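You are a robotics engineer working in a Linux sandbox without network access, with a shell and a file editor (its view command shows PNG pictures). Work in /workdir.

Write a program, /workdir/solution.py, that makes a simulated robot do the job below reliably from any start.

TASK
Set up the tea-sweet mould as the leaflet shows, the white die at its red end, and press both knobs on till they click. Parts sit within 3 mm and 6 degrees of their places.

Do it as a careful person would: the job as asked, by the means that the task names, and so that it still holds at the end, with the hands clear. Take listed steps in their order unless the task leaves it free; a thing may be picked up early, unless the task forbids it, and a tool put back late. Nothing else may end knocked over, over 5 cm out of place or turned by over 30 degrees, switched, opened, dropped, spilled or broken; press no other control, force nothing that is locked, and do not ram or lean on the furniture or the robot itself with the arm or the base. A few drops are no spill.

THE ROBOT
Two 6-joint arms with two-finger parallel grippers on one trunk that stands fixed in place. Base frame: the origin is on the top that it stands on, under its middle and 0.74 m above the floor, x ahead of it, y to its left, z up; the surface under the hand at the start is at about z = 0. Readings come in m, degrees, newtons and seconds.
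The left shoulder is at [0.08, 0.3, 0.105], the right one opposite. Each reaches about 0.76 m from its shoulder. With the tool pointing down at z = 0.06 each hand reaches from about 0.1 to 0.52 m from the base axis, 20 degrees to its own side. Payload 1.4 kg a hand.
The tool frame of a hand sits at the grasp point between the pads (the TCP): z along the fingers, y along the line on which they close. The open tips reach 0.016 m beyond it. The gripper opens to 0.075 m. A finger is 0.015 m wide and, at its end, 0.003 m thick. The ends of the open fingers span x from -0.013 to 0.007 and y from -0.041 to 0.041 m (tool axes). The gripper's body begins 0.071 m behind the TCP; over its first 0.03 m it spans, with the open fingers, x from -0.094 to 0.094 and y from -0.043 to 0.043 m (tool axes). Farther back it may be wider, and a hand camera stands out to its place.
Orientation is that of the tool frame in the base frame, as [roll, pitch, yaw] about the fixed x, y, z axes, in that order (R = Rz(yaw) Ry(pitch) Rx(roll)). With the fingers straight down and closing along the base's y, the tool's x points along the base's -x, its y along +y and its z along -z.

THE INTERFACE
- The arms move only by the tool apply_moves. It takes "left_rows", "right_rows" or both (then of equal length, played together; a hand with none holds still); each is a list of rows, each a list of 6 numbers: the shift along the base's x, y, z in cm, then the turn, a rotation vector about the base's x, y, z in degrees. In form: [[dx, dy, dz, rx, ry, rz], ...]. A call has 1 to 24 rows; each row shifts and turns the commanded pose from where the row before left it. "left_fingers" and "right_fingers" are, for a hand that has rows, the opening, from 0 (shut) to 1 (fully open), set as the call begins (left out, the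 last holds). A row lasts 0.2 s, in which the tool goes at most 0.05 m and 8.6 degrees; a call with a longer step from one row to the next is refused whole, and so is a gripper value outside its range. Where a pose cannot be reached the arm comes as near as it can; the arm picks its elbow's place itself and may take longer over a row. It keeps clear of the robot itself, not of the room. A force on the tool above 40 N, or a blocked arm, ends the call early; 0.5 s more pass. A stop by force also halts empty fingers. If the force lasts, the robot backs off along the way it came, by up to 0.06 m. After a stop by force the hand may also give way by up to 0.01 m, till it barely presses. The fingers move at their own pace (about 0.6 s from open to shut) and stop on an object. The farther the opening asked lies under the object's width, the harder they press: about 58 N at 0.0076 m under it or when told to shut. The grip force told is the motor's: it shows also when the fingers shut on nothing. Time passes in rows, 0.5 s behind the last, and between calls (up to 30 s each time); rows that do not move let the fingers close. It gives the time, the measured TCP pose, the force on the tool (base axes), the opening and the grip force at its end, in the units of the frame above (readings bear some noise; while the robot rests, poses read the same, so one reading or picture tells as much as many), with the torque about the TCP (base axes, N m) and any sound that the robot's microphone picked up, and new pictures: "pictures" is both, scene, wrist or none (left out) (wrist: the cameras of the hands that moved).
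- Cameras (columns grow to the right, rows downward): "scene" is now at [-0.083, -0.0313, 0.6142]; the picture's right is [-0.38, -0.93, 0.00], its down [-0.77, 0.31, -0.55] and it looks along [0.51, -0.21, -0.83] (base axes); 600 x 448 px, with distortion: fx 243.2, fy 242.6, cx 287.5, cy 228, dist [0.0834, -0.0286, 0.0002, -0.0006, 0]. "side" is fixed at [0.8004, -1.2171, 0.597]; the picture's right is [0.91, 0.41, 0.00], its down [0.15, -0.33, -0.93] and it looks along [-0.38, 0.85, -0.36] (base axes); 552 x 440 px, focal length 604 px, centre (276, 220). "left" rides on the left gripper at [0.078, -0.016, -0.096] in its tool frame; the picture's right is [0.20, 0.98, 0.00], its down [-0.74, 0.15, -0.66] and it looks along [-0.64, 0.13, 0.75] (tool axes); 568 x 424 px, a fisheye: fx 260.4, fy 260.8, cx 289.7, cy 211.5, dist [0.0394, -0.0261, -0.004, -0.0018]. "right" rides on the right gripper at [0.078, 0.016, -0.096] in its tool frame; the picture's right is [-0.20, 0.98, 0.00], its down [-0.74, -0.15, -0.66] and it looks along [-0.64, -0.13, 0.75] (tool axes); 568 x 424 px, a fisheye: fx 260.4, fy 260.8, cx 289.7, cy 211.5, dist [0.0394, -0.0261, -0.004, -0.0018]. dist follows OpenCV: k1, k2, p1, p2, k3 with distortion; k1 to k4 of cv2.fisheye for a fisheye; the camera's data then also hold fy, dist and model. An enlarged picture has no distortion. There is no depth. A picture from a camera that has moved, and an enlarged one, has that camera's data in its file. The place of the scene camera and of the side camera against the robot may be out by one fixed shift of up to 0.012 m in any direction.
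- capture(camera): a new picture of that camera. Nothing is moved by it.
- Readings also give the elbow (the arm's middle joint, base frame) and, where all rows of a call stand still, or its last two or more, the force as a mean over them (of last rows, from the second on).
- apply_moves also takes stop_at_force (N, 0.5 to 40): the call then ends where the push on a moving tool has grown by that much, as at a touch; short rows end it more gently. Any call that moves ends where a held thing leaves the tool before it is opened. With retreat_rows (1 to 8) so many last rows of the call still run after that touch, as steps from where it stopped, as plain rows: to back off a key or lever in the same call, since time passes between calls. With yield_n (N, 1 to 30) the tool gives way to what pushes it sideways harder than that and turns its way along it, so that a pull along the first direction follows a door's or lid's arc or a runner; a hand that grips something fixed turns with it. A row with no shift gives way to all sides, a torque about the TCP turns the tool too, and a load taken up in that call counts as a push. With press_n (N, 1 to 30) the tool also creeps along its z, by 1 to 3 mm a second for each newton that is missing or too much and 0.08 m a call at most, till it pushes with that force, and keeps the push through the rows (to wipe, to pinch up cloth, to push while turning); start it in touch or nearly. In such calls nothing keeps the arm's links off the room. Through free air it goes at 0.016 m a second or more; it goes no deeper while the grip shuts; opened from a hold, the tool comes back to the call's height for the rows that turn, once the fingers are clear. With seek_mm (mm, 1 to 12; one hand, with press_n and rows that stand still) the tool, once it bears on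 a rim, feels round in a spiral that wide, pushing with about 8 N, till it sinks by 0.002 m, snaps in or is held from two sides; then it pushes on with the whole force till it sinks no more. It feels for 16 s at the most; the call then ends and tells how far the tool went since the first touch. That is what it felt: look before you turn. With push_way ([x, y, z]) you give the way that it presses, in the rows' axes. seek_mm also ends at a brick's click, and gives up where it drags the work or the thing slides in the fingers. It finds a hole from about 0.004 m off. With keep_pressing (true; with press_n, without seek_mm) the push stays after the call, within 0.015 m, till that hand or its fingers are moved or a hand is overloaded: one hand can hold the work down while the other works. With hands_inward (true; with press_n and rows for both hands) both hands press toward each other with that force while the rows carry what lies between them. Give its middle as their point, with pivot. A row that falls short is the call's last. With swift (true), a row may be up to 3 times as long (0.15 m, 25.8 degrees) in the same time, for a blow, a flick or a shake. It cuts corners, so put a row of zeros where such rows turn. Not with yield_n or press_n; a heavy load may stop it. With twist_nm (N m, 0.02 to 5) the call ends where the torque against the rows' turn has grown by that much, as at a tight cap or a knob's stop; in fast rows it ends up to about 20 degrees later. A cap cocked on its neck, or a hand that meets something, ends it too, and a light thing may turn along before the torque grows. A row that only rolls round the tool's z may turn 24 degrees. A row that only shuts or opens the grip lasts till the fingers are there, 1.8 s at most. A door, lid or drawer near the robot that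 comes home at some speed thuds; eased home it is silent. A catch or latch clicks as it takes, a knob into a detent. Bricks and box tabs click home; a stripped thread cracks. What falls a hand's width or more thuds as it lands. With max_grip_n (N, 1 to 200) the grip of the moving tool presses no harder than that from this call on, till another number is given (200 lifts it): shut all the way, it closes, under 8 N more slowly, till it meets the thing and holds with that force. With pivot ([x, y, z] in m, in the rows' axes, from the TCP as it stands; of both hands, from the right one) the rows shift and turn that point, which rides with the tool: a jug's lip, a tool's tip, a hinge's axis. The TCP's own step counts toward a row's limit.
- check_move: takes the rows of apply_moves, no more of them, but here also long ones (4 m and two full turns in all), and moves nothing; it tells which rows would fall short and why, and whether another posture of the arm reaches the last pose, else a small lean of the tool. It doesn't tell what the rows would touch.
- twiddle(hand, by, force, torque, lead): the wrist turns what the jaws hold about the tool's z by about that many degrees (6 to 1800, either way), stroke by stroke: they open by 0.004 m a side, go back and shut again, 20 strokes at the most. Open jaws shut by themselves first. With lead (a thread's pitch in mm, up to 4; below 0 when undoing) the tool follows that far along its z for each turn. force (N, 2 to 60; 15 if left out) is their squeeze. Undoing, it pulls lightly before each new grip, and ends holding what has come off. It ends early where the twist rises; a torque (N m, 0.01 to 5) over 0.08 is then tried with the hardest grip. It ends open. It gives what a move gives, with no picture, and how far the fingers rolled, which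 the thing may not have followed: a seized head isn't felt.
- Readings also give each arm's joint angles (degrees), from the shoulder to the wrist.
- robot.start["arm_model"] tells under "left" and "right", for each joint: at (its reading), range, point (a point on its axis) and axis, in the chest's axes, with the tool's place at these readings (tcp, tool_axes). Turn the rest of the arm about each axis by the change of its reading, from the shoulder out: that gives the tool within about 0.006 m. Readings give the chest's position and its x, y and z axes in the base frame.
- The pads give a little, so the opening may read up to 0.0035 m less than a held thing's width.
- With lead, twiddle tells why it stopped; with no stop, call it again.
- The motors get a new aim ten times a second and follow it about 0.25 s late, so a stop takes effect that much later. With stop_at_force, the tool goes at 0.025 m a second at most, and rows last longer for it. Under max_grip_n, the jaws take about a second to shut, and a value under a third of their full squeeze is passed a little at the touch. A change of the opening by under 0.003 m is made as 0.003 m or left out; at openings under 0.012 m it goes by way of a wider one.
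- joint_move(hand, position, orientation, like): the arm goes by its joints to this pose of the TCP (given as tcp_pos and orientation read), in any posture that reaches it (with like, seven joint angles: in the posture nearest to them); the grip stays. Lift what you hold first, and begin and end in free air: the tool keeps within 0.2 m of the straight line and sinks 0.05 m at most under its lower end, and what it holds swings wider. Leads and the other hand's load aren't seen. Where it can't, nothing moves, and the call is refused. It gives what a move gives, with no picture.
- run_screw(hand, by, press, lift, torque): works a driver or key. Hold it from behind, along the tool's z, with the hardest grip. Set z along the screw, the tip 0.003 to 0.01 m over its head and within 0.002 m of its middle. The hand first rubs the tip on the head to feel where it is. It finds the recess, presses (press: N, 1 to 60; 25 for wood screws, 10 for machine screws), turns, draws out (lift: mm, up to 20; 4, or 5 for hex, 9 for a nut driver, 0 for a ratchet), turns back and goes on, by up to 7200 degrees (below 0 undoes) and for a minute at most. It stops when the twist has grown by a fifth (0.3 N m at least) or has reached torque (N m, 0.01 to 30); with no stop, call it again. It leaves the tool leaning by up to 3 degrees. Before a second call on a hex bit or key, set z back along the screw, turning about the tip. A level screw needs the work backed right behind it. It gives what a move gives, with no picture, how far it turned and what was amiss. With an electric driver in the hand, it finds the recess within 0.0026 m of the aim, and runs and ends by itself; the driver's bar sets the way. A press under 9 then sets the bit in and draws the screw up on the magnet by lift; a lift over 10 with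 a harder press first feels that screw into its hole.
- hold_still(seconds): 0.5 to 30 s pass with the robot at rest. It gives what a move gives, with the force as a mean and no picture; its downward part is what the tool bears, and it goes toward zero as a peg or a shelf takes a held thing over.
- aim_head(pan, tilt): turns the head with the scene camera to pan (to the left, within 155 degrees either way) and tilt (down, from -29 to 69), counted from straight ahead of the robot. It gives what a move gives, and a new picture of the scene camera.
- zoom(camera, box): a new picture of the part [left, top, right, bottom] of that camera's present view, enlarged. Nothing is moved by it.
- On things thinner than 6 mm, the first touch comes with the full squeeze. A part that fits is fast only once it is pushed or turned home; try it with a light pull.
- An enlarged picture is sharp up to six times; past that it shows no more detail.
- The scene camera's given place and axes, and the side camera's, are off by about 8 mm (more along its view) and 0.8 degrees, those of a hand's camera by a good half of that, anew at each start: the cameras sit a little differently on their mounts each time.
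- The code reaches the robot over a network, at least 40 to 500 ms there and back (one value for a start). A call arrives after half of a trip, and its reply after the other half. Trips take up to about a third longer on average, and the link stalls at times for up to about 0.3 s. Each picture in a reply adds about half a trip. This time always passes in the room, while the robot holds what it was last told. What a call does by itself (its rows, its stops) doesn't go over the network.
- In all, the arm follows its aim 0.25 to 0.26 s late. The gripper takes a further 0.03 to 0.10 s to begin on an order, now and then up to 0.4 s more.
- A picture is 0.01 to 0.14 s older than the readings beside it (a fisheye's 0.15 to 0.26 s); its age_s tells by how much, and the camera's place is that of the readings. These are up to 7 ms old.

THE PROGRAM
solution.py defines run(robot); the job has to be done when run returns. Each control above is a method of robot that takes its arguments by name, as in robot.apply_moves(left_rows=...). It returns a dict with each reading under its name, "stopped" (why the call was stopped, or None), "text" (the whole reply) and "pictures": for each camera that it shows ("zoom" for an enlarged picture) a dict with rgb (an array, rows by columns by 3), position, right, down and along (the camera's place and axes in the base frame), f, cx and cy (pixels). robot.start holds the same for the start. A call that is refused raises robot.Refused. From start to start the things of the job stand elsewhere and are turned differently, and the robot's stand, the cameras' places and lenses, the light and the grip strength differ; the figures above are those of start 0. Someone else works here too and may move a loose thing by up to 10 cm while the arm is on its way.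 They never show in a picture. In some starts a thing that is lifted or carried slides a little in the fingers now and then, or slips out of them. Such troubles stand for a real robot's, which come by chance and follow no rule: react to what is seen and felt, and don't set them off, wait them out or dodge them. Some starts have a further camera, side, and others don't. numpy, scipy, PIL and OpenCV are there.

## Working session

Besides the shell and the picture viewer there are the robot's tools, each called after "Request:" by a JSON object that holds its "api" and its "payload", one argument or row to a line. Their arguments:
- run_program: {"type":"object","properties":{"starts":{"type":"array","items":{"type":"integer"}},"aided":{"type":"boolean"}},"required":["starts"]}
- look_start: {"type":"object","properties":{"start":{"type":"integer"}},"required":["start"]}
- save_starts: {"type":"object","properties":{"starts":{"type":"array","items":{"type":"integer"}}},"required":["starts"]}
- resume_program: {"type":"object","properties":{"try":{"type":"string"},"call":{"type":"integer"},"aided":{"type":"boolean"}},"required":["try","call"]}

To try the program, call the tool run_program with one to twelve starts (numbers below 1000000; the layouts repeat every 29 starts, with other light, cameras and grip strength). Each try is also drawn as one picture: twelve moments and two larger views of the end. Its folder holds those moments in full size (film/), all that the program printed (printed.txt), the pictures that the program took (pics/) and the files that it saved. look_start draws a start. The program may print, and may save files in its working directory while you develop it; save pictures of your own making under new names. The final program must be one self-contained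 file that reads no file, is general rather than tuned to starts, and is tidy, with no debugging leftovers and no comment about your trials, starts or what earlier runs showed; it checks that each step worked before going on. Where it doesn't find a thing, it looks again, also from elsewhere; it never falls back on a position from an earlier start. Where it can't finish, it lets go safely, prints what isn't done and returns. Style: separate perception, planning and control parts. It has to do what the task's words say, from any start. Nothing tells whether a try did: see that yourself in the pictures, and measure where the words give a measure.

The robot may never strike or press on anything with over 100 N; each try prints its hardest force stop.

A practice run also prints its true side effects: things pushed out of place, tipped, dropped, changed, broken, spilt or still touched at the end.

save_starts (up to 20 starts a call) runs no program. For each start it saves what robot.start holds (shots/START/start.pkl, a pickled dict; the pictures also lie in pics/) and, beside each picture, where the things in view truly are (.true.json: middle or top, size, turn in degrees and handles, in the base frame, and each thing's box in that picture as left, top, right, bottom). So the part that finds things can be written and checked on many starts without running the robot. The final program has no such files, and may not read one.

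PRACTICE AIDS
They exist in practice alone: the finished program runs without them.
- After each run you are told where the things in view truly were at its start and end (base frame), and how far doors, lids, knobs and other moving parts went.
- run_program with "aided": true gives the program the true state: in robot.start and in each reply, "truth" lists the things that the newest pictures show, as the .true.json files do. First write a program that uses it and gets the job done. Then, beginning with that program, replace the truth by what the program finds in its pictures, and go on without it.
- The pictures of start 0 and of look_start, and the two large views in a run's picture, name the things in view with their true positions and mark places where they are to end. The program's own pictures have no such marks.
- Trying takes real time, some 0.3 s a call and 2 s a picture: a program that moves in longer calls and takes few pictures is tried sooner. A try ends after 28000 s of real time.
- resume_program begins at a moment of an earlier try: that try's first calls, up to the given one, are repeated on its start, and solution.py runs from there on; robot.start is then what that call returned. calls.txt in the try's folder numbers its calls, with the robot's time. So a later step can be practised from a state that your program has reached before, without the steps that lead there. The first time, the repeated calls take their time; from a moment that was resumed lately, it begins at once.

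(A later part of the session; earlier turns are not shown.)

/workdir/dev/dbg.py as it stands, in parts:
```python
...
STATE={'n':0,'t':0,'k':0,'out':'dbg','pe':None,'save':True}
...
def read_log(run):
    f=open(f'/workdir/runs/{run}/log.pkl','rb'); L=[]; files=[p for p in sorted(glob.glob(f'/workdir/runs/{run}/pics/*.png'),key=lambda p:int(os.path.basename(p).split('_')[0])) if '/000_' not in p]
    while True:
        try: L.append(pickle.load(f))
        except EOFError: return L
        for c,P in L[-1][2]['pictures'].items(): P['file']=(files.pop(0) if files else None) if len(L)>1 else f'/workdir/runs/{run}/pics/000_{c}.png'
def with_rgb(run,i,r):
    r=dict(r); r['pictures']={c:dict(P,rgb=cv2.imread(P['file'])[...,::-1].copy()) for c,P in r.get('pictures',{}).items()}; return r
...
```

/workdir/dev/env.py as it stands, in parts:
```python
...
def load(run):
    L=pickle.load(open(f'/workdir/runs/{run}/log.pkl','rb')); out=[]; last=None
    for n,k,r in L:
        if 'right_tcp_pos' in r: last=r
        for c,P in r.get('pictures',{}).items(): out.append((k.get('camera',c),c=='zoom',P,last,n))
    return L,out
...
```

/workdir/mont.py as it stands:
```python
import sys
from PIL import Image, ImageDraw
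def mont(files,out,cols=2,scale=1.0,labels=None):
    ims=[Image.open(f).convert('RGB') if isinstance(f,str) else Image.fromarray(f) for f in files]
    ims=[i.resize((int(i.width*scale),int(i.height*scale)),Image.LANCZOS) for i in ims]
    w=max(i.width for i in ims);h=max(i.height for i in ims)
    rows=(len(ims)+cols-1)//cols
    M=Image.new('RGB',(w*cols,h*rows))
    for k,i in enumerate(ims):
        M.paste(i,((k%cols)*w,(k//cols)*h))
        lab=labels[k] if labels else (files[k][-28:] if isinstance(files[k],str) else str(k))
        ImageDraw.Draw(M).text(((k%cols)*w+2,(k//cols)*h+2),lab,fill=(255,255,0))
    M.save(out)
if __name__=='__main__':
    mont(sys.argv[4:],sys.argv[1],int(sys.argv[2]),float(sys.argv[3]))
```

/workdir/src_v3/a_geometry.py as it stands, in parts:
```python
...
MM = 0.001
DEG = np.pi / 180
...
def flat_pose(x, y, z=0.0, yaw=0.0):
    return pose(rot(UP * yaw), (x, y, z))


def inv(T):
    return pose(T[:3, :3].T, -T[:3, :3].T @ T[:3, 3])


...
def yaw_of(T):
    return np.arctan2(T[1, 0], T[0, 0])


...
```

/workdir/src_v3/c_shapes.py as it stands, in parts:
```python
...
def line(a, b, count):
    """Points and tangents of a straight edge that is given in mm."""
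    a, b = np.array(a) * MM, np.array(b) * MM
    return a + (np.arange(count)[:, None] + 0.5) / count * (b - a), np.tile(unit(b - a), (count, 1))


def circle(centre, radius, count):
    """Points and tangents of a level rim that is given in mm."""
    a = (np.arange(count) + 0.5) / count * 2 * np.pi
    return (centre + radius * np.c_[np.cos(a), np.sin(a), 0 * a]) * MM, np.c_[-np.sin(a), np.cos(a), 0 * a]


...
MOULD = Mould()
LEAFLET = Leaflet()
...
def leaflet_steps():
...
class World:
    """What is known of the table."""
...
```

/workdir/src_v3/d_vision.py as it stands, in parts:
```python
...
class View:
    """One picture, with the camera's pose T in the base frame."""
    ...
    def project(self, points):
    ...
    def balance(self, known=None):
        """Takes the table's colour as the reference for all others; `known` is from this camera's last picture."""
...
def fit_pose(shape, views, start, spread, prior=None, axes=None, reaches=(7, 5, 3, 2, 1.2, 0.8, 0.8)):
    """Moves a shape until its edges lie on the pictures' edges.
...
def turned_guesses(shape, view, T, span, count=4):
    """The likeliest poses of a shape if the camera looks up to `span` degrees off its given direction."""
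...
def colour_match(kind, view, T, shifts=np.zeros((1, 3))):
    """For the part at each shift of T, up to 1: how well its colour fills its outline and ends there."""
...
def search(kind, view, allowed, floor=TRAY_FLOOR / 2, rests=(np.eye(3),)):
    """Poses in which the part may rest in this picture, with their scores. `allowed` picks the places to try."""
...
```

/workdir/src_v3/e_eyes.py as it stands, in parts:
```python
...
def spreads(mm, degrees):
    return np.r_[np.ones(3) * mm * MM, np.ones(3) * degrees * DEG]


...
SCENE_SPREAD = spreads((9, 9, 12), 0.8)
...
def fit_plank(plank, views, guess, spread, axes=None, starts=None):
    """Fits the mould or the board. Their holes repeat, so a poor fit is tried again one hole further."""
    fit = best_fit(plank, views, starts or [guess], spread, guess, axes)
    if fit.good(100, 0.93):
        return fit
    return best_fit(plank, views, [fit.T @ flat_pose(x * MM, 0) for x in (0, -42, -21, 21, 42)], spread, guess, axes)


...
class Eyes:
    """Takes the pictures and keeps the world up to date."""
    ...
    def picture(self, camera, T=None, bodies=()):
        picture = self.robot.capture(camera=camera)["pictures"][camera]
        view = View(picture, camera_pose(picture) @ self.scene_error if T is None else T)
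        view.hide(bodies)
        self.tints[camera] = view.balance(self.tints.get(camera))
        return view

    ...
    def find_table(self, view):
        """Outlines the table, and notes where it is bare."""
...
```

```bash
cd /workdir; cat src/h_job.py; cat dev/dbg.py dev/ed.py dev/st.py dev/rp.py dev/env.py; cat lay.py
```

```text
class Job:
    """Does the leaflet's steps one by one, and checks each before it goes on."""

    HOVER = 0.065
    TRIES = 8
    PRESSES = (18, 26, 33)      # N
    PECKS = np.array([(0, 0), (2.5, 0), (-2.5, 0), (0, 2.5), (0, -2.5), (0, 0), (3, 3), (-3, -3), (3, -3), (-3, 3)]) * MM
    HEAD_AIMS = ((-15, 58), (-30, 52), (0, 52))

    def __init__(self, robot):
        self.robot = robot
        self.steps = leaflet_steps()
        self.world = World(self.steps)
        self.arms = [Arm(robot, "right"), Arm(robot, "left")]
        self.eyes = Eyes(robot, self.world)
        self.planner = Planner(self.world, self.arms)
        self.active = None      # the arm that is out over the table

    # ----- getting about -----

    def travel(self, arm, q):
        if self.active not in (None, arm):
            self.park()
        self.active = arm
        arm.bias *= 0.7
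        arm.follow(self.planner.route(arm, q))

    def park(self):
        if self.active:
            self.travel(self.active, self.planner.parking(self.active))
            self.active = None

    # ----- getting to know the table -----

    def prepare(self):
        if self.world.mould is None:
            for arm in self.arms:
                arm.swing(self.planner.parking(arm))
        self.park()
        for pan, tilt in self.HEAD_AIMS:
            self.robot.aim_head(pan=pan, tilt=tilt)
            if self.eyes.find_fixtures():
                break
        else:
            raise Mishap("the mould and its leaflet are not in sight")
        right, left = self.arms
        self.calibrate(right, (0.012, 0.012, DEG))
        self.park()
        self.eyes.register_scene()
        self.eyes.survey()
        self.calibrate(left, (0.0005, 0.0005, 0.1 * DEG))

    def calibrate(self, arm, mould_spread):
        guess, moulds, fingers = self.world.mould, [], []
        for q in self.planner.viewpoints(arm):
            self.travel(arm, q)
            self.eyes.sight_mould(arm, moulds, fingers)
            if moulds:
                self.world.move_mould(calibrate(arm.model, moulds, fingers, guess, mould_spread))
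            if len(moulds) == 6:
                break
        dbg("calibrated", [], [], len(moulds), len(fingers), np.degrees(arm.model.offsets), untwist(arm.model.mount_error) * S6, self.world.mould[:2, 3] * 1000, yaw_of(self.world.mould) / DEG) #DBG
        if len(moulds) < 3:
            raise Mishap(f"the {arm.hand} hand's camera does not find the mould")

    def find(self, step):
        """A loose part for this step. If none is known, the hands' cameras search the table."""
        def known():
            return [part for part in self.world.loose(step.kind) if part.T is not None]

        if not known():
            for arm, q in self.planner.lookouts(self.eyes.hiding_places()):
                self.travel(arm, q)
                self.eyes.look_around(arm)
                if known():
                    break
            else:
                raise Mishap(f"no {step.kind.name} is to be found")
        return min(known(), key=lambda part: gap(part.T, self.world.mould @ step.seat))

    # ----- taking a part -----

    def look_at(self, arm, part):
        if not self.eyes.look_at(arm, part):
            raise Mishap(f"the {part.kind.name} is not where it was")

    def approach(self, part, step):
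        """Brings an open hand just over the part. Gives the plan for it, and the hand's height over its grip."""
        plan = None
        for _ in range(7):
            last, plan = plan, self.planner.transfer(part, step, self.eyes.bare, plan)
            if plan is None:
                raise Mishap(f"no hand can take the {part.kind.name}")
            arm, seen = plan.arm, part.T
            dbg("plan " + part.kind.name, [], [], arm.hand, round(plan.cost, 2), np.degrees(arm.model.joints(plan.pick)), "tilt", np.degrees(np.arcsin(plan.hold[0, 2])), plan.lean / DEG, plan.hold[:3, 3] * 1000, None if plan.spot is None else plan.spot[:3, 3]) #DBG
            if not (last and last.arm is arm and alike(last.pick, plan.pick, 20 * MM, 17 * DEG)):
                self.travel(arm, arm.model.nearest_joints(shifted(plan.pick, UP * self.HOVER)))
                if abs(arm.opening - wide_opening(part.kind)) > 3 * MM:
                    arm.grip(wide_opening(part.kind))
                self.look_at(arm, part)
                continue
            height = apply(seen, part.kind.solid.vertices)[:, 2].max() - apply(plan.pick, Hand.TIP)[:, 2].min() + 8 * MM
            arm.settle(shifted(plan.pick, UP * height), 2 * MM)
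            self.look_at(arm, part)
            if alike(seen, part.T, 6 * MM, 6 * DEG):
                plan.pick = part.T @ inv(seen) @ plan.pick
                return plan, height
        raise Mishap(f"the {part.kind.name} does not stay in one place")

    def pick(self, part, step):
        """Takes the part, and gives the plan that it was taken for."""
        plan, height = self.approach(part, step)
        arm, kind = plan.arm, part.kind
        part.T = None
        for stage, linger, fade, lag in ((max(height - 22 * MM, 2 * MM), 2, 0.7, 8.5 * MM), (0.0, 8, 0.3, 5.5 * MM)):
            if arm.plumb(plan.pick, stage, 2 * MM, linger, (0.8, fade)) > stage + lag:
                raise Mishap(f"the fingers met something on their way to the {kind.name}")
        arm.grip(0)
        dbg("grip", [], [], arm.opening * 1000, arm.reply[arm.hand + "_gripper_force"], (arm.tool[:3, 3] - plan.pick[:3, 3]) * 1000) #DBG
        if not arm.grips(kind, abs(plan.lean) * 20 * MM):
            arm.grip(wide_opening(kind))
            raise Mishap(f"the fingers missed the {kind.name}")
        arm.load = Load(part, shifted(plan.carried, (plan.hold @ inv(plan.pick))[:3, :3] @ (arm.tool - plan.pick)[:3, 3] * (1, 0, 1)))
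        return plan

    # ----- setting a part down -----

    def carry(self, arm, goal, entry, offset):
        """Brings the held part to this offset from `goal`, and gives the turn of it that the hand is set for."""
        kind, hold = arm.load.part.kind, arm.load.hold
        T = self.planner.placing(arm, kind, hold, goal, entry, -MM)[1]
        if T is None:
            raise Mishap(f"the hand has no room to set the {kind.name} down")
        self.travel(arm, arm.model.nearest_joints(shifted(T, offset)))
        if not arm.grips(kind):
            raise Mishap(f"the {kind.name} has slipped out")
        return inv(goal) @ T @ inv(hold)

    def let_go(self, arm):
        kind, arm.load = arm.load.part.kind, None
        arm.relax()
        arm.grip(loose_opening(kind))
        arm.plumb(arm.tool, 0.05, 4 * MM, 0, (0.7, 0.7))

    def set_down(self, arm, spot):
        part = arm.load.part
        T = spot @ self.carry(arm, spot, 0.0, UP * 0.025) @ arm.load.hold
        arm.settle(shifted(T, UP * 10 * MM), 3 * MM, 1)
        arm.plumb(T, -4 * MM, shake=(0.7, 0.3))
        part.T = self.eyes.at_rest(part.kind, arm.held)
        dbg("set down", [], [], part.T[:3, 3] * 1000, arm.reply[arm.hand + "_contact_force"]) #DBG
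        self.let_go(arm)

    # ----- putting a part into the mould -----

    def present(self, arm, step):
        """Carries the held part to the mould and measures both. Gives the mould's pose and the part's seat in it."""
        for _ in range(3):
            mould, hold = self.world.mould, arm.load.hold
            offset = UP * (step.entry + 20 * MM)
            if step.kind is BOARD:      # held straight over the mould, the board would hide it
                offset = offset + UP * 10 * MM - mould[:3, 1] * 0.085
            seat = step.seat @ self.carry(arm, mould @ step.seat, step.entry, offset)
            base = self.eyes.inspect(arm, mould, spreads(6, 1.5))
            if not base.good(60, 0.6):
                raise Mishap("the mould is not where it was")
            self.world.move_mould(base.T)
            if alike(hold, arm.load.hold, 5 * MM, 4 * DEG) and alike(mould, base.T, 12 * MM, 4 * DEG):
                return base.T, seat
        raise Mishap(f"the {step.kind.name} does not stay put in the fingers")

    def line_up(self, arm, step, mould, seat):
        """Brings the held part to rest just over its seat. Gives the mould's pose as measured from there."""
        solid = step.kind.solid
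        foot, height = solid.vertices[solid.vertices[:, 2] < -solid.half[-1] + MM], step.entry + 4 * MM + 0.025 * solid.half[0]
        tolerance = 2 * MM + 0.003 * solid.half[0]
        for _ in range(3):
            arm.settle(shifted(mould @ seat @ arm.load.hold, UP * height), tolerance)
            mould = self.eyes.inspect(arm, mould, spreads(1, 0.25)).T
            miss = np.linalg.norm((apply(inv(mould @ seat) @ arm.held, foot) - foot)[:, :2], axis=1).max()
            dbg("aim", [], [], miss * 1000, untwist(inv(mould @ seat) @ arm.held) * S6) #DBG
            if miss < tolerance:
                break
        return mould

    @staticmethod
    def push_in(arm, step, goal):
        """Lowers the held part into its seat; `goal` is the tool's pose there. Tells whether it got home."""
        for stage, enough in ((step.entry - 9 * MM, max(step.entry - 3.5 * MM, 3 * MM)), (-3 * MM, 3 * MM)):
            height = arm.plumb(goal, stage, 1.3 * MM, 6, (0.7, 0.8))
            dbg("lowered", [], [], stage * 1000, untwist(inv(goal @ inv(arm.load.hold)) @ arm.held) * S6, arm.reply[arm.hand + "_contact_force"]) #DBG
            if height > enough:     # caught on a rim: the aim follows where the rim's slope has led the part
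                goal = shifted(goal, (arm.tool - goal)[:3, 3] * (1, 1, 0))
                height = arm.plumb(goal, stage - 4 * MM, 3 * MM, 10, (1.0, 0.9))
                dbg("followed", [], [], height * 1000, arm.reply[arm.hand + "_contact_force"]) #DBG
            if height > enough:
                return False
        return True

    @staticmethod
    def centre(arm, goal):
        """Slides the held stick to the middle of its groove."""
        along, aim = (goal @ inv(arm.load.hold))[:3, 0], goal
        for _ in range(3):
            miss = (arm.tool - goal)[:3, 3] @ along
            dbg("centre", [], [], miss * 1000) #DBG
            if abs(miss) < 0.9 * MM:
                break
            aim = shifted(aim, -0.8 * miss * along)
            arm.plumb(aim, -MM, 3 * MM, 9, (0.8, 0.3))

    def click(self, arm):
        """Presses the held knob ever harder until it is heard to snap on."""
        for force in self.PRESSES:
            arm.press(arm.held[:3, 3], force)
            if "snap" in str(arm.reply.get("heard")):
                return
        raise Mishap("the knob does not click")

    def insert(self, arm, step):
        part = arm.load.part
        mould, seat = self.present(arm, step)
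        for count, offset in enumerate(self.PECKS):
            if count % 5 == 0:
                mould = self.line_up(arm, step, mould, seat)
            goal = mould @ seat @ arm.load.hold
            if self.push_in(arm, step, shifted(goal, (mould @ seat)[:3, :2] @ offset)):
                break
            arm.plumb(goal, step.entry + 7 * MM, 3 * MM, 2)
        else:
            raise Mishap(f"the {step.title} does not go into its place")
        if step.kind is STICK:
            self.centre(arm, goal)
        if step.kind is KNOB:
            self.click(arm)
        self.let_go(arm)
        self.confirm(arm, step, part, seat, mould)

    def confirm(self, arm, step, part, seat, mould):
        """Looks whether the part that was let go sits in its place."""
        found = self.eyes.check(arm, step.kind, seat, mould)
        if found is None:
            raise Mishap(f"the {step.title} is not in its place")
        slid = (inv(seat) @ found)[0, 3] * (step.kind is STICK)
        if abs(slid) > 2.2 * MM or not alike(seat, found, 4 * MM, 5 * DEG):
            part.T = self.eyes.at_rest(step.kind, self.world.mould @ found)
            raise Mishap(f"the {step.title} does not sit well in its place")
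        part.seat = seat @ flat_pose(slid, 0)
        self.world.move_mould(self.world.mould)

    # ----- the whole job -----

    def do(self, step):
        for _ in range(3):
            plan = self.pick(self.find(step), step)
            if plan.spot is None:
                return self.insert(plan.arm, step)
            self.set_down(plan.arm, plan.spot)
        raise Mishap(f"no grip brings the {step.title} to its place")

    def clear_hands(self):
        """Sets down what is held, and takes the hand away from the table."""
        arm = self.active
        if arm:
            arm.relax()
            if arm.load and not arm.grips(arm.load.part.kind):
                arm.load = None
            if arm.load:
                self.set_down(arm, self.planner.lay_by(arm, self.eyes.bare))
            self.park()

    def recover(self):
        if self.eyes.ready:
            self.clear_hands()
            self.eyes.survey()

    def persist(self, task):
        """Tries a task until it works, with a fresh look at the table after each mishap."""
        for attempt in range(self.TRIES):
            try:
                if attempt:
                    self.recover()
                task()
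                return True
            except Exception as mishap:
                print("Trouble:", mishap)
                dbg_trace(mishap) #DBG
        return False

    def run(self):
        left = list(self.steps)
        if dbg_resume(self, left) or self.persist(self.prepare): #DBG
        if self.persist(self.prepare): #FINAL
            while left and self.persist(lambda: self.do(left[0])):
                left.pop(0)
                dbg_checkpoint(self, left) #DBG
        self.persist(self.clear_hands)
        print("Not done: " + ", ".join(step.title for step in left) if left else "The mould is set up.")


def run(robot):
    robot = dbg_wrap(robot) #DBG
    Job(robot).run()
"""Development hooks: log, overlays, record and replay."""
import sys,os,pickle,time,json,glob,numpy as np,cv2
np.set_printoptions(linewidth=220,suppress=True,precision=2,legacy='1.25')
S6=np.array([1e3]*3+[180/np.pi]*3)
STATE={'n':0,'t':0,'k':0,'out':'dbg','pe':None,'save':True}
class Rec:
    def __init__(s,robot):
        s._r=robot; s.Refused=robot.Refused; s.start=robot.start; dbg_start(s); s.f=open('log.pkl','wb'); s._put('start',{},s.start)
    def _put(s,n,k,r):
        r=dict(r); r['pictures']={c:{a:b for a,b in P.items() if a!='rgb'} for c,P in r.get('pictures',{}).items()}
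        pickle.dump((n,k,r),s.f); s.f.flush()
    def __getattr__(s,n):
        f=getattr(s._r,n)
        def g(**k):
            STATE['n']+=1
            try: r=f(**k)
            except s.Refused as e:
                s._put(n,k,{'refused':str(e)}); print('REFUSED',n,e); raise
            STATE['t']=r.get('t',STATE['t']); s._put(n,k,r); return r
        return g
def read_log(run):
    f=open(f'/workdir/runs/{run}/log.pkl','rb'); L=[]; files=[p for p in sorted(glob.glob(f'/workdir/runs/{run}/pics/*.png'),key=lambda p:int(os.path.basename(p).split('_')[0])) if '/000_' not in p]
    while True:
        try: L.append(pickle.load(f))
        except EOFError: return L
        for c,P in L[-1][2]['pictures'].items(): P['file']=(files.pop(0) if files else None) if len(L)>1 else f'/workdir/runs/{run}/pics/000_{c}.png'
def with_rgb(run,i,r):
    r=dict(r); r['pictures']={c:dict(P,rgb=cv2.imread(P['file'])[...,::-1].copy()) for c,P in r.get('pictures',{}).items()}; return r
class End(BaseException): pass
class Replay:
    class Refused(Exception): pass
    def __init__(s,run): s.run=run; s.L=read_log(run); s.i=0; s.start=with_rgb(run,0,s.L[0][2]); STATE['n']=0; STATE['k']=0
    def __getattr__(s,n):
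        def g(**k):
            j=s.i+1
            while j<len(s.L) and s.L[j][0]=='apply_moves' and n!='apply_moves': j+=1
            if j>=len(s.L): raise End()
            if n=='apply_moves' and s.L[j][0]!=n: return s.last
            if s.L[j][0]!=n: print('diverged',n,s.L[j][0]); raise End()
            s.i=STATE['n']=j; r=s.L[j][2]
            if 'refused' in r: raise s.Refused(r['refused'])
            if 't' in r: s.last=r
            return with_rgb(s.run,j,r)
        return g
def dbg_wrap(robot): return robot if isinstance(robot,Replay) else Rec(robot)
def dbg(tag,views,items,*args,unhide=False):
    print(f"[{STATE['n']} {STATE['t']:.0f}s] {tag}:",*[round(a,2) if isinstance(a,float) else a for a in args],flush=True,file=out())
    if not views or not STATE['save']: return
    pe=sys._getframe(1).f_globals['project_edges']; ims=[]
    for v in views:
        im=np.clip(v.image-4,0,255); im=np.where((v.hidden>0)[...,None],im*.85+[18,0,18],im).astype(np.uint8); h=v.hidden
        if unhide: v.hidden=v.blind
        for shape,T in items:
            for q in pe(v,T,shape)[1]: cv2.circle(im,tuple((q*8).round().astype(int).tolist()),5,(0,255,255),-1,cv2.LINE_AA,3)
        v.hidden=h; ims.append(im)
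    H=max(i.shape[0] for i in ims); ims=[np.pad(i,((0,H-i.shape[0]),(0,600-i.shape[1]),(0,0))) for i in ims]
    im=np.hstack(ims) if len(ims)<6 else np.vstack([np.hstack(ims[:3]),np.hstack(ims[3:6])])
    os.makedirs(STATE['out'],exist_ok=True); cv2.imwrite(f"{STATE['out']}/{STATE['n']:03d}_{tag.replace(' ','_')}.jpg",im[...,::-1],[1,92])

def out():
    if STATE['out']!='dbg': return sys.stdout
    if 'f' not in STATE: STATE['f']=open('dbg.txt','w')
    return STATE['f']
SKIP=("left_","right_","chest","head","t:","right joints","left joints")
def dbg_reply(arm,reply):
    extra=[l for l in reply['text'].splitlines() if not l.startswith(SKIP)]
    if extra or reply['stopped']: dbg('reply',[],[],reply['stopped'],extra,[k for k in reply if not k.startswith(SKIP+('text','pictures','stopped')) and k!='t'])
def dbg_trace(e):
    import traceback
    dbg('MISHAP',[],[],repr(e))
    if type(e).__name__!='Mishap': traceback.print_exc(file=out()); print('BUG',repr(e))
def dbg_checkpoint(job,left):
    w,e=job.world,job.eyes
    st=dict(left=len(left),mould=w.mould,leaflet=w.leaflet,parts=[(p.T,p.seat) for p in w.parts],eyes={k:v for k,v in e.__dict__.items() if k not in('robot','world')},active=job.active and job.active.hand,
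      arms=[dict(model={k:v for k,v in a.model.__dict__.items() if k!='kinematics'},kin=a.model.kinematics.__dict__,rest={k:v for k,v in a.__dict__.items() if k in('command','adrift','bias')}) for a in job.arms])
    dbg('checkpoint',[],[],len(left))
    if STATE['out']=='dbg': os.makedirs('state',exist_ok=True); pickle.dump(st,open(f"state/{STATE['n']}.pkl",'wb'))
def dbg_resume(job,left):
    if job.robot.start['t']<1: return False
    run,n=open('/workdir/dev/resume.txt').read().split(); st=pickle.load(open(f'/workdir/runs/{run}/state/{n}.pkl','rb')); w=job.world
    STATE['n']=int(n); del left[:len(left)-st['left']]; w.mould,w.leaflet=st['mould'],st['leaflet']; job.eyes.__dict__.update(st['eyes'])
    for p,(T,seat) in zip(w.parts,st['parts']): p.T,p.seat=T,seat
    for a,d in zip(job.arms,st['arms']):
        a.model.__dict__.update(d['model']); a.model.kinematics.__dict__.update(d['kin']); a.__dict__.update(d['rest'])
        if a.hand==st['active']: job.active=a
    return True
def dbg_start(robot):
    """A resumed program's start lacks the arm model: fill it in from the earlier try."""
    if robot.start.get('t',1)<1: return
    run,n=open('/workdir/dev/resume.txt').read().split(); L=read_log(run); first=L[0][2]
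    base=int(open(f'/workdir/runs/{run}/base.txt').read()) if os.path.exists(f'/workdir/runs/{run}/base.txt') else 0
    last=[r for _,_,r in L[:int(n)-base+1] if 'right_tcp_pos' in r][-1]
    robot.start={**first,**last,'pictures':first['pictures'],'arm_model':first['arm_model']}; open('base.txt','w').write(n)
def sub(f,a,b):
    f='/workdir/src/'+[n for n in __import__('os').listdir('/workdir/src') if n.startswith(f)][0]
    s=open(f).read(); assert s.count(a)==1,(f,a,s.count(a)); open(f,'w').write(s.replace(a,b))
def cut(f,a,b,new):
    f='/workdir/src/'+[n for n in __import__('os').listdir('/workdir/src') if n.startswith(f)][0]
    s=open(f).read(); assert s.count(a)==1,(f,a,s.count(a)); i=s.index(a); j=s.index(b,i+1) if b else len(s); open(f,'w').write(s[:i]+new+s[j:])
"""job_at(run, n): the Job as it was at the last checkpoint up to call n."""
exec(open('/workdir/dev/env.py').read())
import os
from lay import things
class Fake:
    def __init__(s,st): s.start=st
def job_at(run,n=10**6):
    L=read_log(run); j=Job(Fake(L[0][2])); n=max(k for k in (int(f[:-4]) for f in os.listdir(f'runs/{run}/state')) if k<=n)
    st=pickle.load(open(f'runs/{run}/state/{n}.pkl','rb')); w=j.world; w.mould,w.leaflet=st['mould'],st['leaflet']; j.eyes.__dict__.update(st['eyes'])
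    for p,(T,seat) in zip(w.parts,st['parts']): p.T,p.seat=T,seat
    last=[r for _,_,r in L[:n+1] if 'right_tcp_pos' in r][-1]
    for a,d in zip(j.arms,st['arms']): a.model.__dict__.update(d['model']); a.__dict__.update(d['rest']); a.take(last)
    return j,j.steps[len(j.steps)-st['left']:],L
exec(open('/workdir/dev/env.py').read())
import shutil; shutil.rmtree('/workdir/v/dbg',ignore_errors=True)
try: run(Replay(sys.argv[1]))
except End: pass
import sys,glob,pickle,time
sys.path.insert(0,'/workdir'); sys.path.insert(0,'/workdir/dev')
from dbg import *
STATE["out"]="/workdir/v/dbg"
for _f in sorted(glob.glob('/workdir/src/*.py')): exec(compile(''.join(l if '#FINAL' not in l else '\n' for l in open(_f)),_f,'exec'))
from mont import mont
np.set_printoptions(linewidth=200,suppress=True,precision=2)
S6=np.array([1e3]*3+[180/np.pi]*3)
def load(run):
    L=pickle.load(open(f'/workdir/runs/{run}/log.pkl','rb')); out=[]; last=None
    for n,k,r in L:
        if 'right_tcp_pos' in r: last=r
        for c,P in r.get('pictures',{}).items(): out.append((k.get('camera',c),c=='zoom',P,last,n))
    return L,out
def overlay(v,items,sc=1.5,crop=None):
    im=np.clip(v.image-4,0,255); im=np.where((v.hidden>0)[...,None],im*.75+[30,0,30],im).astype(np.uint8); im=cv2.resize(im,None,fx=sc,fy=sc,interpolation=cv2.INTER_CUBIC)
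    for shape,T in items:
        for q in project_edges(v,T,shape)[1]: cv2.circle(im,tuple((((q+.5)*sc-.5)*8).round().astype(int).tolist()),6,(0,255,255),-1,cv2.LINE_AA,3)
    if crop is not None: im=im[int(crop[1]*sc):int(crop[3]*sc),int(crop[0]*sc):int(crop[2]*sc)]
    return im
PAL={"table":(90,130,130),"white":(255,255,255),"black":(0,0,0),"blue":(0,0,255),"green":(0,220,0),"pink":(255,130,220),"yellow":(255,255,0),"rosewood":(130,0,40),"tray wood":(90,60,20),"mould wood":(230,120,30),"light wood":(230,200,130),"red":(255,0,0)}
def classes(v): return sum(v.share(c)[...,None]*np.array(PAL[c]) for c in COLOURS).astype(np.uint8)
import json,glob,pickle,numpy as np,sys
def things(s):
    T={}
    for f in glob.glob(f'shots/{s}/pics/*.true.json'):
        for t in json.load(open(f))['things']:
            if t['centre'][2]>-0.05: T[(t['name'],tuple(t['centre']))]=t
    return [t for k,t in sorted(T.items())]
if __name__=='__main__':
  for s in sys.argv[1:]:
    st=pickle.load(open(f'shots/{s}/start.pkl','rb'))
    print('---',s,len(st['pictures']),st['head pan, tilt'],st['right_tcp_pos'][:2])
    sh={'sweet mould base':'BASE','six-hole board':'board','rest stick':'st','wooden knob':'kn','tea-sweet mould leaflet':'leaf'}
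    print('; '.join(f"{sh.get(t['name'],t['name'].replace(' flower die',''))} {t['centre'][0]:.2f},{t['centre'][1]:.2f}"+(f" {t['yaw']:.0f}" if 'die' not in t['name'] and 'knob' not in t['name'] else '')+(f" tilt{t['tilt']}" if t['tilt'] else '') for t in things(s) if 'tray' not in t['name']))
```

```bash
cd /workdir; ls runs | tail -30; ls shots; ls dev; python lay.py 0 3 4 18 22 19 8; ls runs/015_start119/dbg | head -20
```

```text
007_start0
008_start0
009_start0
010_start0
011_start0
012_start0
012_start32
012_start41
013_start41
013_start58
013_start60
013_start63
013_start64
013_start65
014_start0
014_start32
014_start63
014_start64
015_start116
015_start117
015_start119
015_start121
015_start123
015_start124
015_start125
015_start126
015_start131
015_start135
015_start137
015_start138
0
1
10
1004
11
12
13
14
15
16
17
18
19
2
20
21
22
23
24
25
26
27
28
29
3
4
5
6
62
7
8
9
D.pkl
V0.pkl
V1.pkl
__pycache__
cal.pkl
calls.py
dbg.py
e30.py
e31.py
ed.py
env.py
k1.py
k2.py
keep011.pkl
looks.py
m0.py
rec.py
rp.py
st.py
t1.py
t2.py
t3.py
t4.py
t5.py
t6.py
t7.py
t8.py
t9.py
u1.py
u2.py
u3.py
u4.py
u5.py
u6.py
u7.py
u8.py
w1.py
w10.py
w11.py
w12.py
w13.py
w2.py
w3.py
w4.py
w5.py
w6.py
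w7.py
w8.py
w9.py
x1.py
x2.py
x3.py
x4.py
x5.py
--- 0 4 [-22.1, 56.4] [0.2442, -0.4914]
black 0.34,0.20; blue 0.40,0.20; green 0.47,0.05; pink 0.28,0.14; st 0.34,-0.45 2; st 0.52,-0.45 -50; board 0.37,-0.14 -90; BASE 0.27,-0.15 -94; white 0.34,0.13; kn 0.27,-0.42; kn 0.28,-0.48; yellow 0.28,0.20
--- 3 4 [-16.0, 52.2] [0.3991, -0.2962]
black 0.17,0.09; blue 0.34,0.14; green 0.37,0.06; pink 0.18,0.00; st 0.62,-0.35 42; st 0.63,-0.19 -136; board 0.44,-0.12 -50; BASE 0.36,-0.18 -44; leaf 0.60,0.05 -43; white 0.22,0.05; kn 0.36,-0.49; kn 0.59,-0.42; yellow 0.13,0.05
--- 4 4 [-3.0, 56.8] [0.3945, -0.2961]
black 0.16,0.08; blue 0.24,0.10; green 0.31,0.10; pink 0.16,-0.01; st 0.63,-0.35 45; st 0.81,-0.30 -153; board 0.48,-0.09 -41; BASE 0.37,-0.17 -45; leaf 0.58,0.07 -45; white 0.20,0.03; kn 0.43,-0.38; kn 0.54,-0.36; yellow 0.11,0.03
--- 18 4 [-5.8, 50.8] [0.3967, -0.2953]
black 0.17,0.09; blue 0.22,0.16; green 0.30,0.23; pink 0.18,0.00; st 0.62,-0.36 45; st 0.76,-0.27 63; board 0.45,-0.12 -46; BASE 0.36,-0.16 -44; leaf 0.59,0.03 -47; white 0.22,0.05; kn 0.33,-0.45; kn 0.60,-0.43; yellow 0.13,0.05
--- 22 4 [-20.9, 56.9] [0.2396, -0.4951]
black 0.34,0.19; blue 0.40,0.19; green 0.40,0.13; pink 0.08,0.04; st 0.33,-0.44 1; st 0.39,-0.44 1; board 0.41,-0.12 -91; BASE 0.30,-0.12 -89; white 0.34,0.13; kn 0.24,-0.39; kn 0.27,-0.47; yellow 0.28,0.19
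--- 19 4 [-12.0, 46.0] [0.2223, -0.5063]
black 0.33,0.15; blue 0.41,0.12; green 0.53,0.07; pink 0.27,0.08; st 0.34,-0.49 -3; st 0.52,-0.51 6; board 0.42,-0.17 -85; BASE 0.29,-0.18 -88; white 0.33,0.08; kn 0.14,-0.39; kn 0.28,-0.52; yellow 0.27,0.15
--- 8 4 [-13.9, 52.4] [0.2135, -0.5154]
black 0.32,0.14; blue 0.39,0.14; green 0.59,0.07; pink 0.26,0.07; st 0.35,-0.49 0; st 0.50,-0.55 -170; board 0.40,-0.17 -87; BASE 0.28,-0.20 -86; white 0.32,0.07; kn 0.13,-0.40; kn 0.28,-0.52; yellow 0.26,0.14
004_fixtures.jpg
006_calibration.jpg
008_calibration.jpg
010_calibration.jpg
012_calibration.jpg
015_calibration.jpg
017_calibration.jpg
020_register.jpg
022_mould_again.jpg
028_survey.jpg
031_calibration.jpg
034_calibration.jpg
037_calibration.jpg
040_calibration.jpg
042_calibration.jpg
044_calibration.jpg
047_calibration.jpg
049_calibration.jpg
051_calibration.jpg
054_calibration.jpg
```

```bash
cd /workdir; python mont.py v/a.jpg 2 1 runs/015_start119/dbg/004_fixtures.jpg $(ls runs/015_start124/dbg/*fixtures.jpg | head -1) $(ls runs/015_start135/dbg/*fixtures.jpg | head -1) $(ls runs/015_start138/dbg/*fixtures.jpg | head -1)
```

```text
(no output)
```

View /workdir/v/a.jpg

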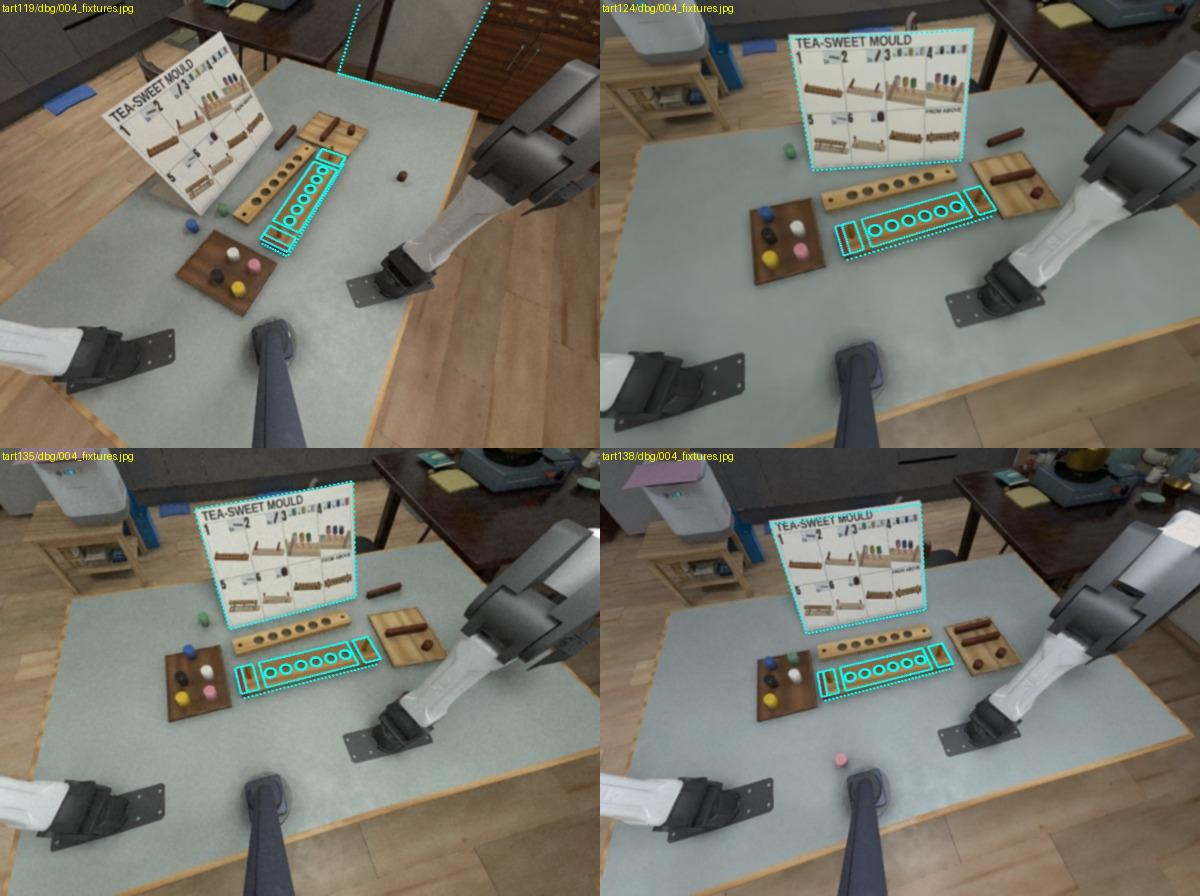

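```bash
cd /workdir; grep -h "MISHAP" runs/01[3-5]*/dbg.txt | sed 's/.*MISHAP: //' | sort | uniq -c | sort -rn; cat > dev/y1.py <<'EOF'
exec(open('/workdir/dev/env.py').read())
import os
STATE['save']=False
runs=[os.path.basename(r) for r in sorted(glob.glob('runs/01[2-9]_*'))]
pics=[]
for r in runs:
    L=read_log(r)
    for i,(n,k,rep) in enumerate(L):
        if n=='capture' and k['camera']=='scene':
            pics.append((r,with_rgb(r,i,rep)['pictures']['scene'])); break
for s in range(29):
    pics.append((f'shot{s}',pickle.load(open(f'shots/{s}/start.pkl','rb'))['pictures']['scene']))
pickle.dump(pics,open('dev/heads.pkl','wb'))
class R:
    def capture(s,camera): return {'pictures':{camera:s.P}}
for name,P in pics[:25]:
    r=R(); r.P=P; e=Eyes(r,World(leaflet_steps())); v=e.picture('scene'); e.find_table(v)
    out=[]
    for sc,T in search(LEAFLET,v,e.on_table,0.0)[:5]:
        f=fit_pose(LEAFLET,[v],T,spreads((40, 40, 3), (0.5, 0.5, 8)), reaches=(30, 25, 20, 14, 10, 7, 5))
        out.append(f"{sc:.2f} q{f.quality:.2f} c{colour_match(LEAFLET,v,f.T)[0]:.2f} ({f.T[0,3]:.2f},{f.T[1,3]:.2f},{yaw_of(f.T)/DEG:.0f})")
    print(name,' | '.join(out))
EOF
python dev/y1.py
```

```text
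     30 Mishap('no hand can take the knob')
     16 Mishap('no hand can take the stick')
     16 Mishap('no hand can take the green die')
     11 Mishap('something holds the right hand back')
      8 Mishap('no hand can take the pink die')
      7 Mishap('the stick is not where it was')
      4 Refused('row 1 steps farther than a row can; nothing moved')
      4 Mishap('the fingers met something on their way to the stick')
      3 Mishap('the stick does not stay in one place')
      3 Mishap('the six-hole board does not go into its place')
      3 Mishap('the hand has no room to set the stick down')
      2 Mishap('no stick is to be found')
      1 Mishap('the right arm was stopped: stopped in row 6 (right hand): the force on the tool passed its limit at 52 N (the readings are from after the stop); the commanded pose is now the measured one')
      1 Mishap('the right arm was stopped: stopped in row 6 (right hand): the force on the tool passed its limit at 50 N (the readings are from after the stop); the commanded pose is now the measured one')
      1 Mishap('the right arm was stopped: stopped in row 1 (right hand): the force on the tool passed its limit at 40 N (the readings are from after the stop); the commanded pose is now the measured one')
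      1 Mishap('the hand has no room to set the black die down')
      1 Mishap('the fingers met something on their way to the green die')
      1 Mishap('the fingers met something on their way to the blue die')
      1 Mishap('the blue die does not stay in one place')
      1 Mishap('the black die does not go into its place')
      1 Mishap("the left hand's camera does not find the mould")
012_start0 0.51 q0.87 c0.70 (0.53,-0.12,-90) | 0.32 q0.19 c0.30 (0.67,-0.33,-91)
012_start32 0.59 q0.81 c0.59 (0.54,-0.02,-43) | 0.46 q0.39 c0.25 (0.83,-0.66,-136)
012_start41 0.69 q0.88 c0.66 (0.51,-0.10,-93) | 0.32 q0.27 c0.32 (0.62,-0.32,-97)
013_start41 0.72 q0.88 c0.65 (0.51,-0.10,-93) | 0.28 q0.17 c0.21 (0.73,0.15,-169)
013_start58 0.64 q0.88 c0.61 (0.52,-0.16,-90) | 0.30 q0.29 c0.24 (0.72,0.07,-175)
013_start60 0.66 q0.85 c0.65 (0.52,-0.11,-97) | 0.30 q0.13 c0.26 (0.64,0.11,-161)
013_start63 0.67 q0.83 c0.74 (0.51,-0.08,-86) | 0.29 q0.12 c0.28 (0.60,0.15,-151) | 0.25 q0.26 c0.29 (0.19,-0.59,-1)
013_start64 0.50 q0.74 c0.50 (0.47,-0.15,-89) | 0.29 q0.26 c0.28 (0.60,-0.37,-90)
013_start65 0.63 q0.86 c0.61 (0.52,-0.14,-91) | 0.28 q0.13 c0.25 (0.71,0.06,-156)
014_start0 0.51 q0.88 c0.69 (0.53,-0.12,-90) | 0.30 q0.31 c0.23 (0.77,0.12,-173)
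014_start32 0.60 q0.81 c0.58 (0.54,-0.02,-43) | 0.45 q0.39 c0.27 (0.84,-0.66,-136)
014_start63 0.65 q0.83 c0.76 (0.51,-0.08,-86) | 0.29 q0.14 c0.28 (0.61,0.15,-150) | 0.27 q0.30 c0.31 (0.15,-0.59,-1)
014_start64 0.45 q0.74 c0.50 (0.47,-0.15,-89) | 0.29 q0.22 c0.22 (0.25,0.52,179)
015_start116 0.62 q0.85 c0.61 (0.54,-0.15,-91) | 0.30 q0.17 c0.27 (0.66,-0.40,-22)
015_start117 0.67 q0.84 c0.63 (0.50,-0.16,-98) | 0.30 q0.13 c0.27 (0.70,0.06,-171)
015_start119 0.55 q0.40 c0.33 (0.84,-0.69,-135) | 0.54 q0.79 c0.52 (0.54,-0.03,-43)
015_start121 0.64 q0.85 c0.60 (0.49,-0.08,-86) | 0.30 q0.11 c0.28 (0.58,-0.32,-28)
015_start123 0.63 q0.86 c0.63 (0.52,-0.14,-91) | 0.31 q0.24 c0.14 (0.73,-0.50,-91)
015_start124 0.58 q0.84 c0.56 (0.49,-0.18,-100) | 0.28 q0.12 c0.25 (0.72,0.07,-165)
015_start125 0.60 q0.38 c0.40 (0.80,-0.65,-134) | 0.57 q0.81 c0.53 (0.54,-0.06,-46)
015_start126 0.71 q0.87 c0.73 (0.50,-0.11,-98) | 0.29 q0.31 c0.24 (0.73,0.11,-176)
015_start131 0.74 q0.86 c0.73 (0.52,-0.17,-89) | 0.31 q0.25 c0.24 (0.67,0.05,-176)
015_start135 0.73 q0.87 c0.65 (0.51,-0.20,-86) | 0.29 q0.32 c0.22 (0.70,0.02,-177)
015_start137 0.48 q0.75 c0.50 (0.51,-0.02,-46) | 0.43 q0.30 c0.29 (0.80,-0.64,-134)
015_start138 0.73 q0.87 c0.75 (0.52,-0.11,-89) | 0.30 q0.15 c0.16 (0.75,-0.44,-91)
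```

```bash
cd /workdir; ls shots/22/pics runs/015_start138/film; python - <<'EOF'
import cv2,glob
ims=[]
for s in (22,4):
    im=cv2.imread(f'shots/{s}/pics/000_side.png'); ims.append(im)
cv2.imwrite('v/a.png',cv2.hconcat(ims))
EOF
```

```text
runs/015_start138/film:
00_0s.png
01_21s.png
02_42s.png
03_84s.png
04_118s.png
05_154s.png
06_197s.png
07_254s.png
08_322s.png
09_423s.png
10_449s.png
11_471s.png

shots/22/pics:
000_left.json
000_left.png
000_left.true.json
000_right.json
000_right.png
000_right.true.json
000_scene.json
000_scene.png
000_scene.true.json
000_side.json
000_side.png
000_side.true.json
```

View /workdir/v/a.png

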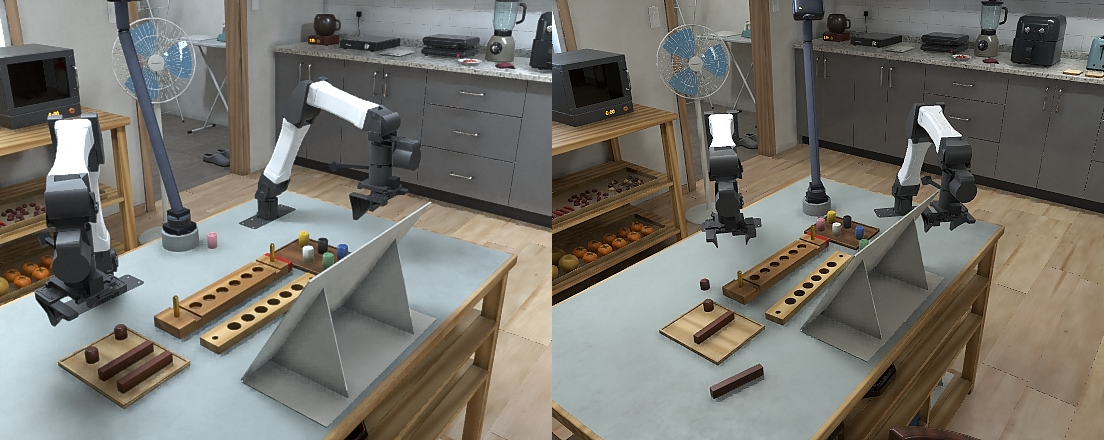

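```bash
cd /workdir; python - <<'EOF'
exec(open('/workdir/dev/env.py').read())
pics=pickle.load(open('dev/heads.pkl','rb'))
ims=[]
for name,P in pics[13:25]:
    v=View(P); c=v.project(np.array([0,0,0.03])); x,y=c.round().astype(int)
    im=P['rgb'][y-45:y+55,x-50:x+50,::-1]; im=cv2.resize(im,None,fx=3,fy=3,interpolation=cv2.INTER_CUBIC)
    for r,z in((45,0),):
        for q in v.project(circle((0,0,z),r,40)[0]): cv2.circle(im,tuple((((q-(x-50,y-45)+.5)*3-.5)*8).round().astype(int).tolist()),6,(0,255,255),-1,cv2.LINE_AA,3)
    ims.append(im)
cv2.imwrite('v/a.png',np.vstack([np.hstack(ims[i:i+4]) for i in (0,4,8)]))
print(pics[13][1]['position'],pics[14][1]['position'])
EOF
```

```text
[-0.08 -0.02  0.61] [-0.08 -0.02  0.61]
```

View /workdir/v/a.png

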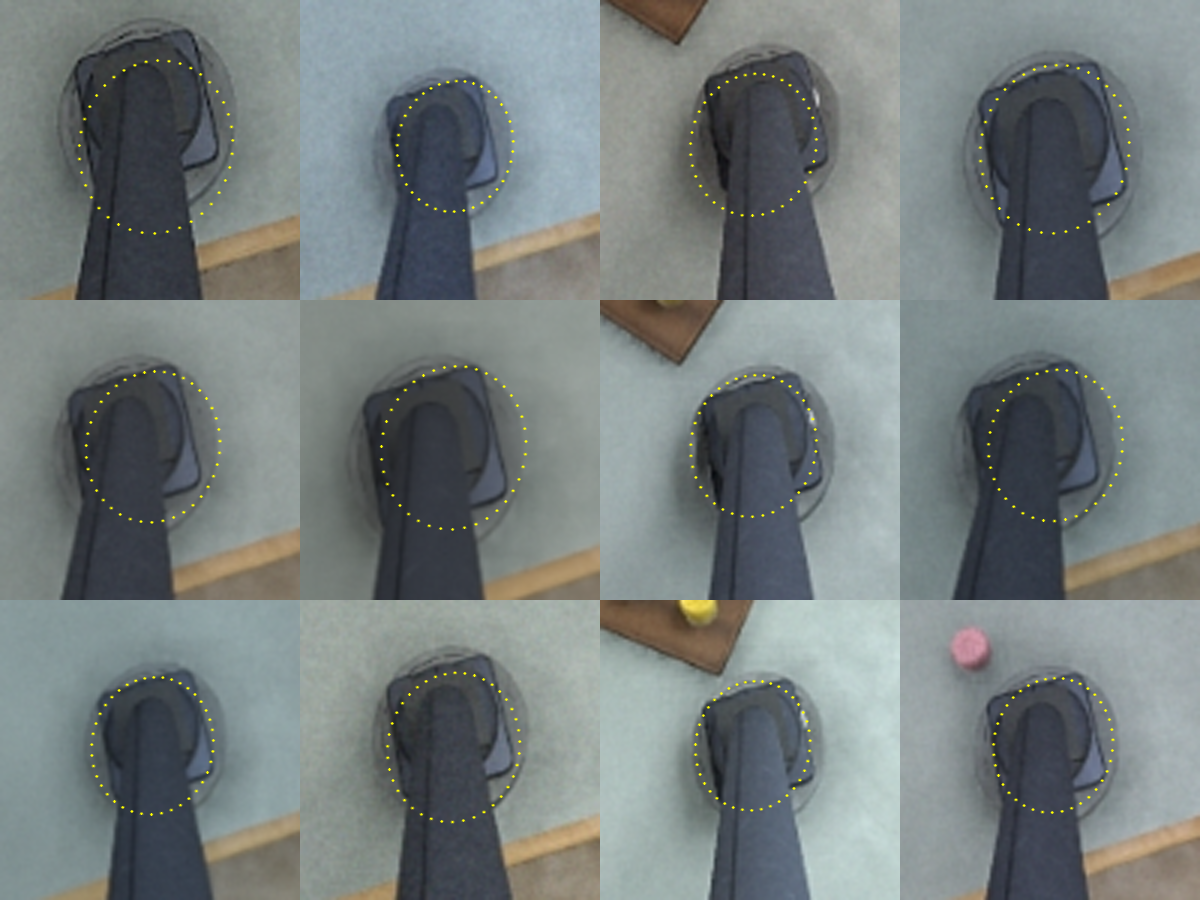

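```bash
cd /workdir; cat > dev/y2.py <<'EOF'
exec(open('/workdir/dev/st.py').read())
STATE['save']=False
acc=[];accs=[]
for run in [os.path.basename(r) for r in sorted(glob.glob('runs/015_*'))]:
    L=read_log(run)
    i=[i for i,(n,k,r) in enumerate(L) if n=='capture' and k['camera']=='scene'][0]
    r=with_rgb(run,i,L[i][2]); v=View(r['pictures']['scene']); v.balance()
    t=[t for t in r['truth'] if 'base' in t['name']][0] if isinstance(r['truth'],list) else None
    T=flat_pose(*t['centre'][:2],0,np.radians(t['yaw']))
    f=fit_plank(MOULD,[v],T,SCENE_SPREAD,v.T,turned_guesses(MOULD,v,T,3)+[T])
    v.T=T@inv(f.T)@v.T
    g=np.stack(np.meshgrid(np.arange(-100,100,.5),np.arange(-100,100,.5),72.),-1)[:,:,0]*MM
    px=v.project(g).astype(np.float32); im=cv2.remap(v.image,px,None,cv2.INTER_CUBIC); im=im/np.exp(v.table[2])*170
    print(run,f.matched,f.shown); acc.append(im)
im=np.clip(np.mean(acc,0),0,255).astype(np.uint8)[...,::-1].copy(); im=cv2.resize(im,None,fx=2,fy=2)
for k in range(0,800,80): cv2.line(im,(k,0),(k,800),(0,200,255) if k==400 else (90,140,90),1); cv2.line(im,(0,k),(800,k),(0,200,255) if k==400 else (90,140,90),1)
cv2.imwrite('v/a.png',im)
EOF
python dev/y2.py
```

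```text
015_start116 393 402
015_start117 390 402
015_start119 386 412
015_start121 390 402
015_start123 397 402
015_start124 395 402
015_start125 393 412
015_start126 398 402
015_start131 395 402
015_start135 390 402
015_start137 377 412
015_start138 400 402
```

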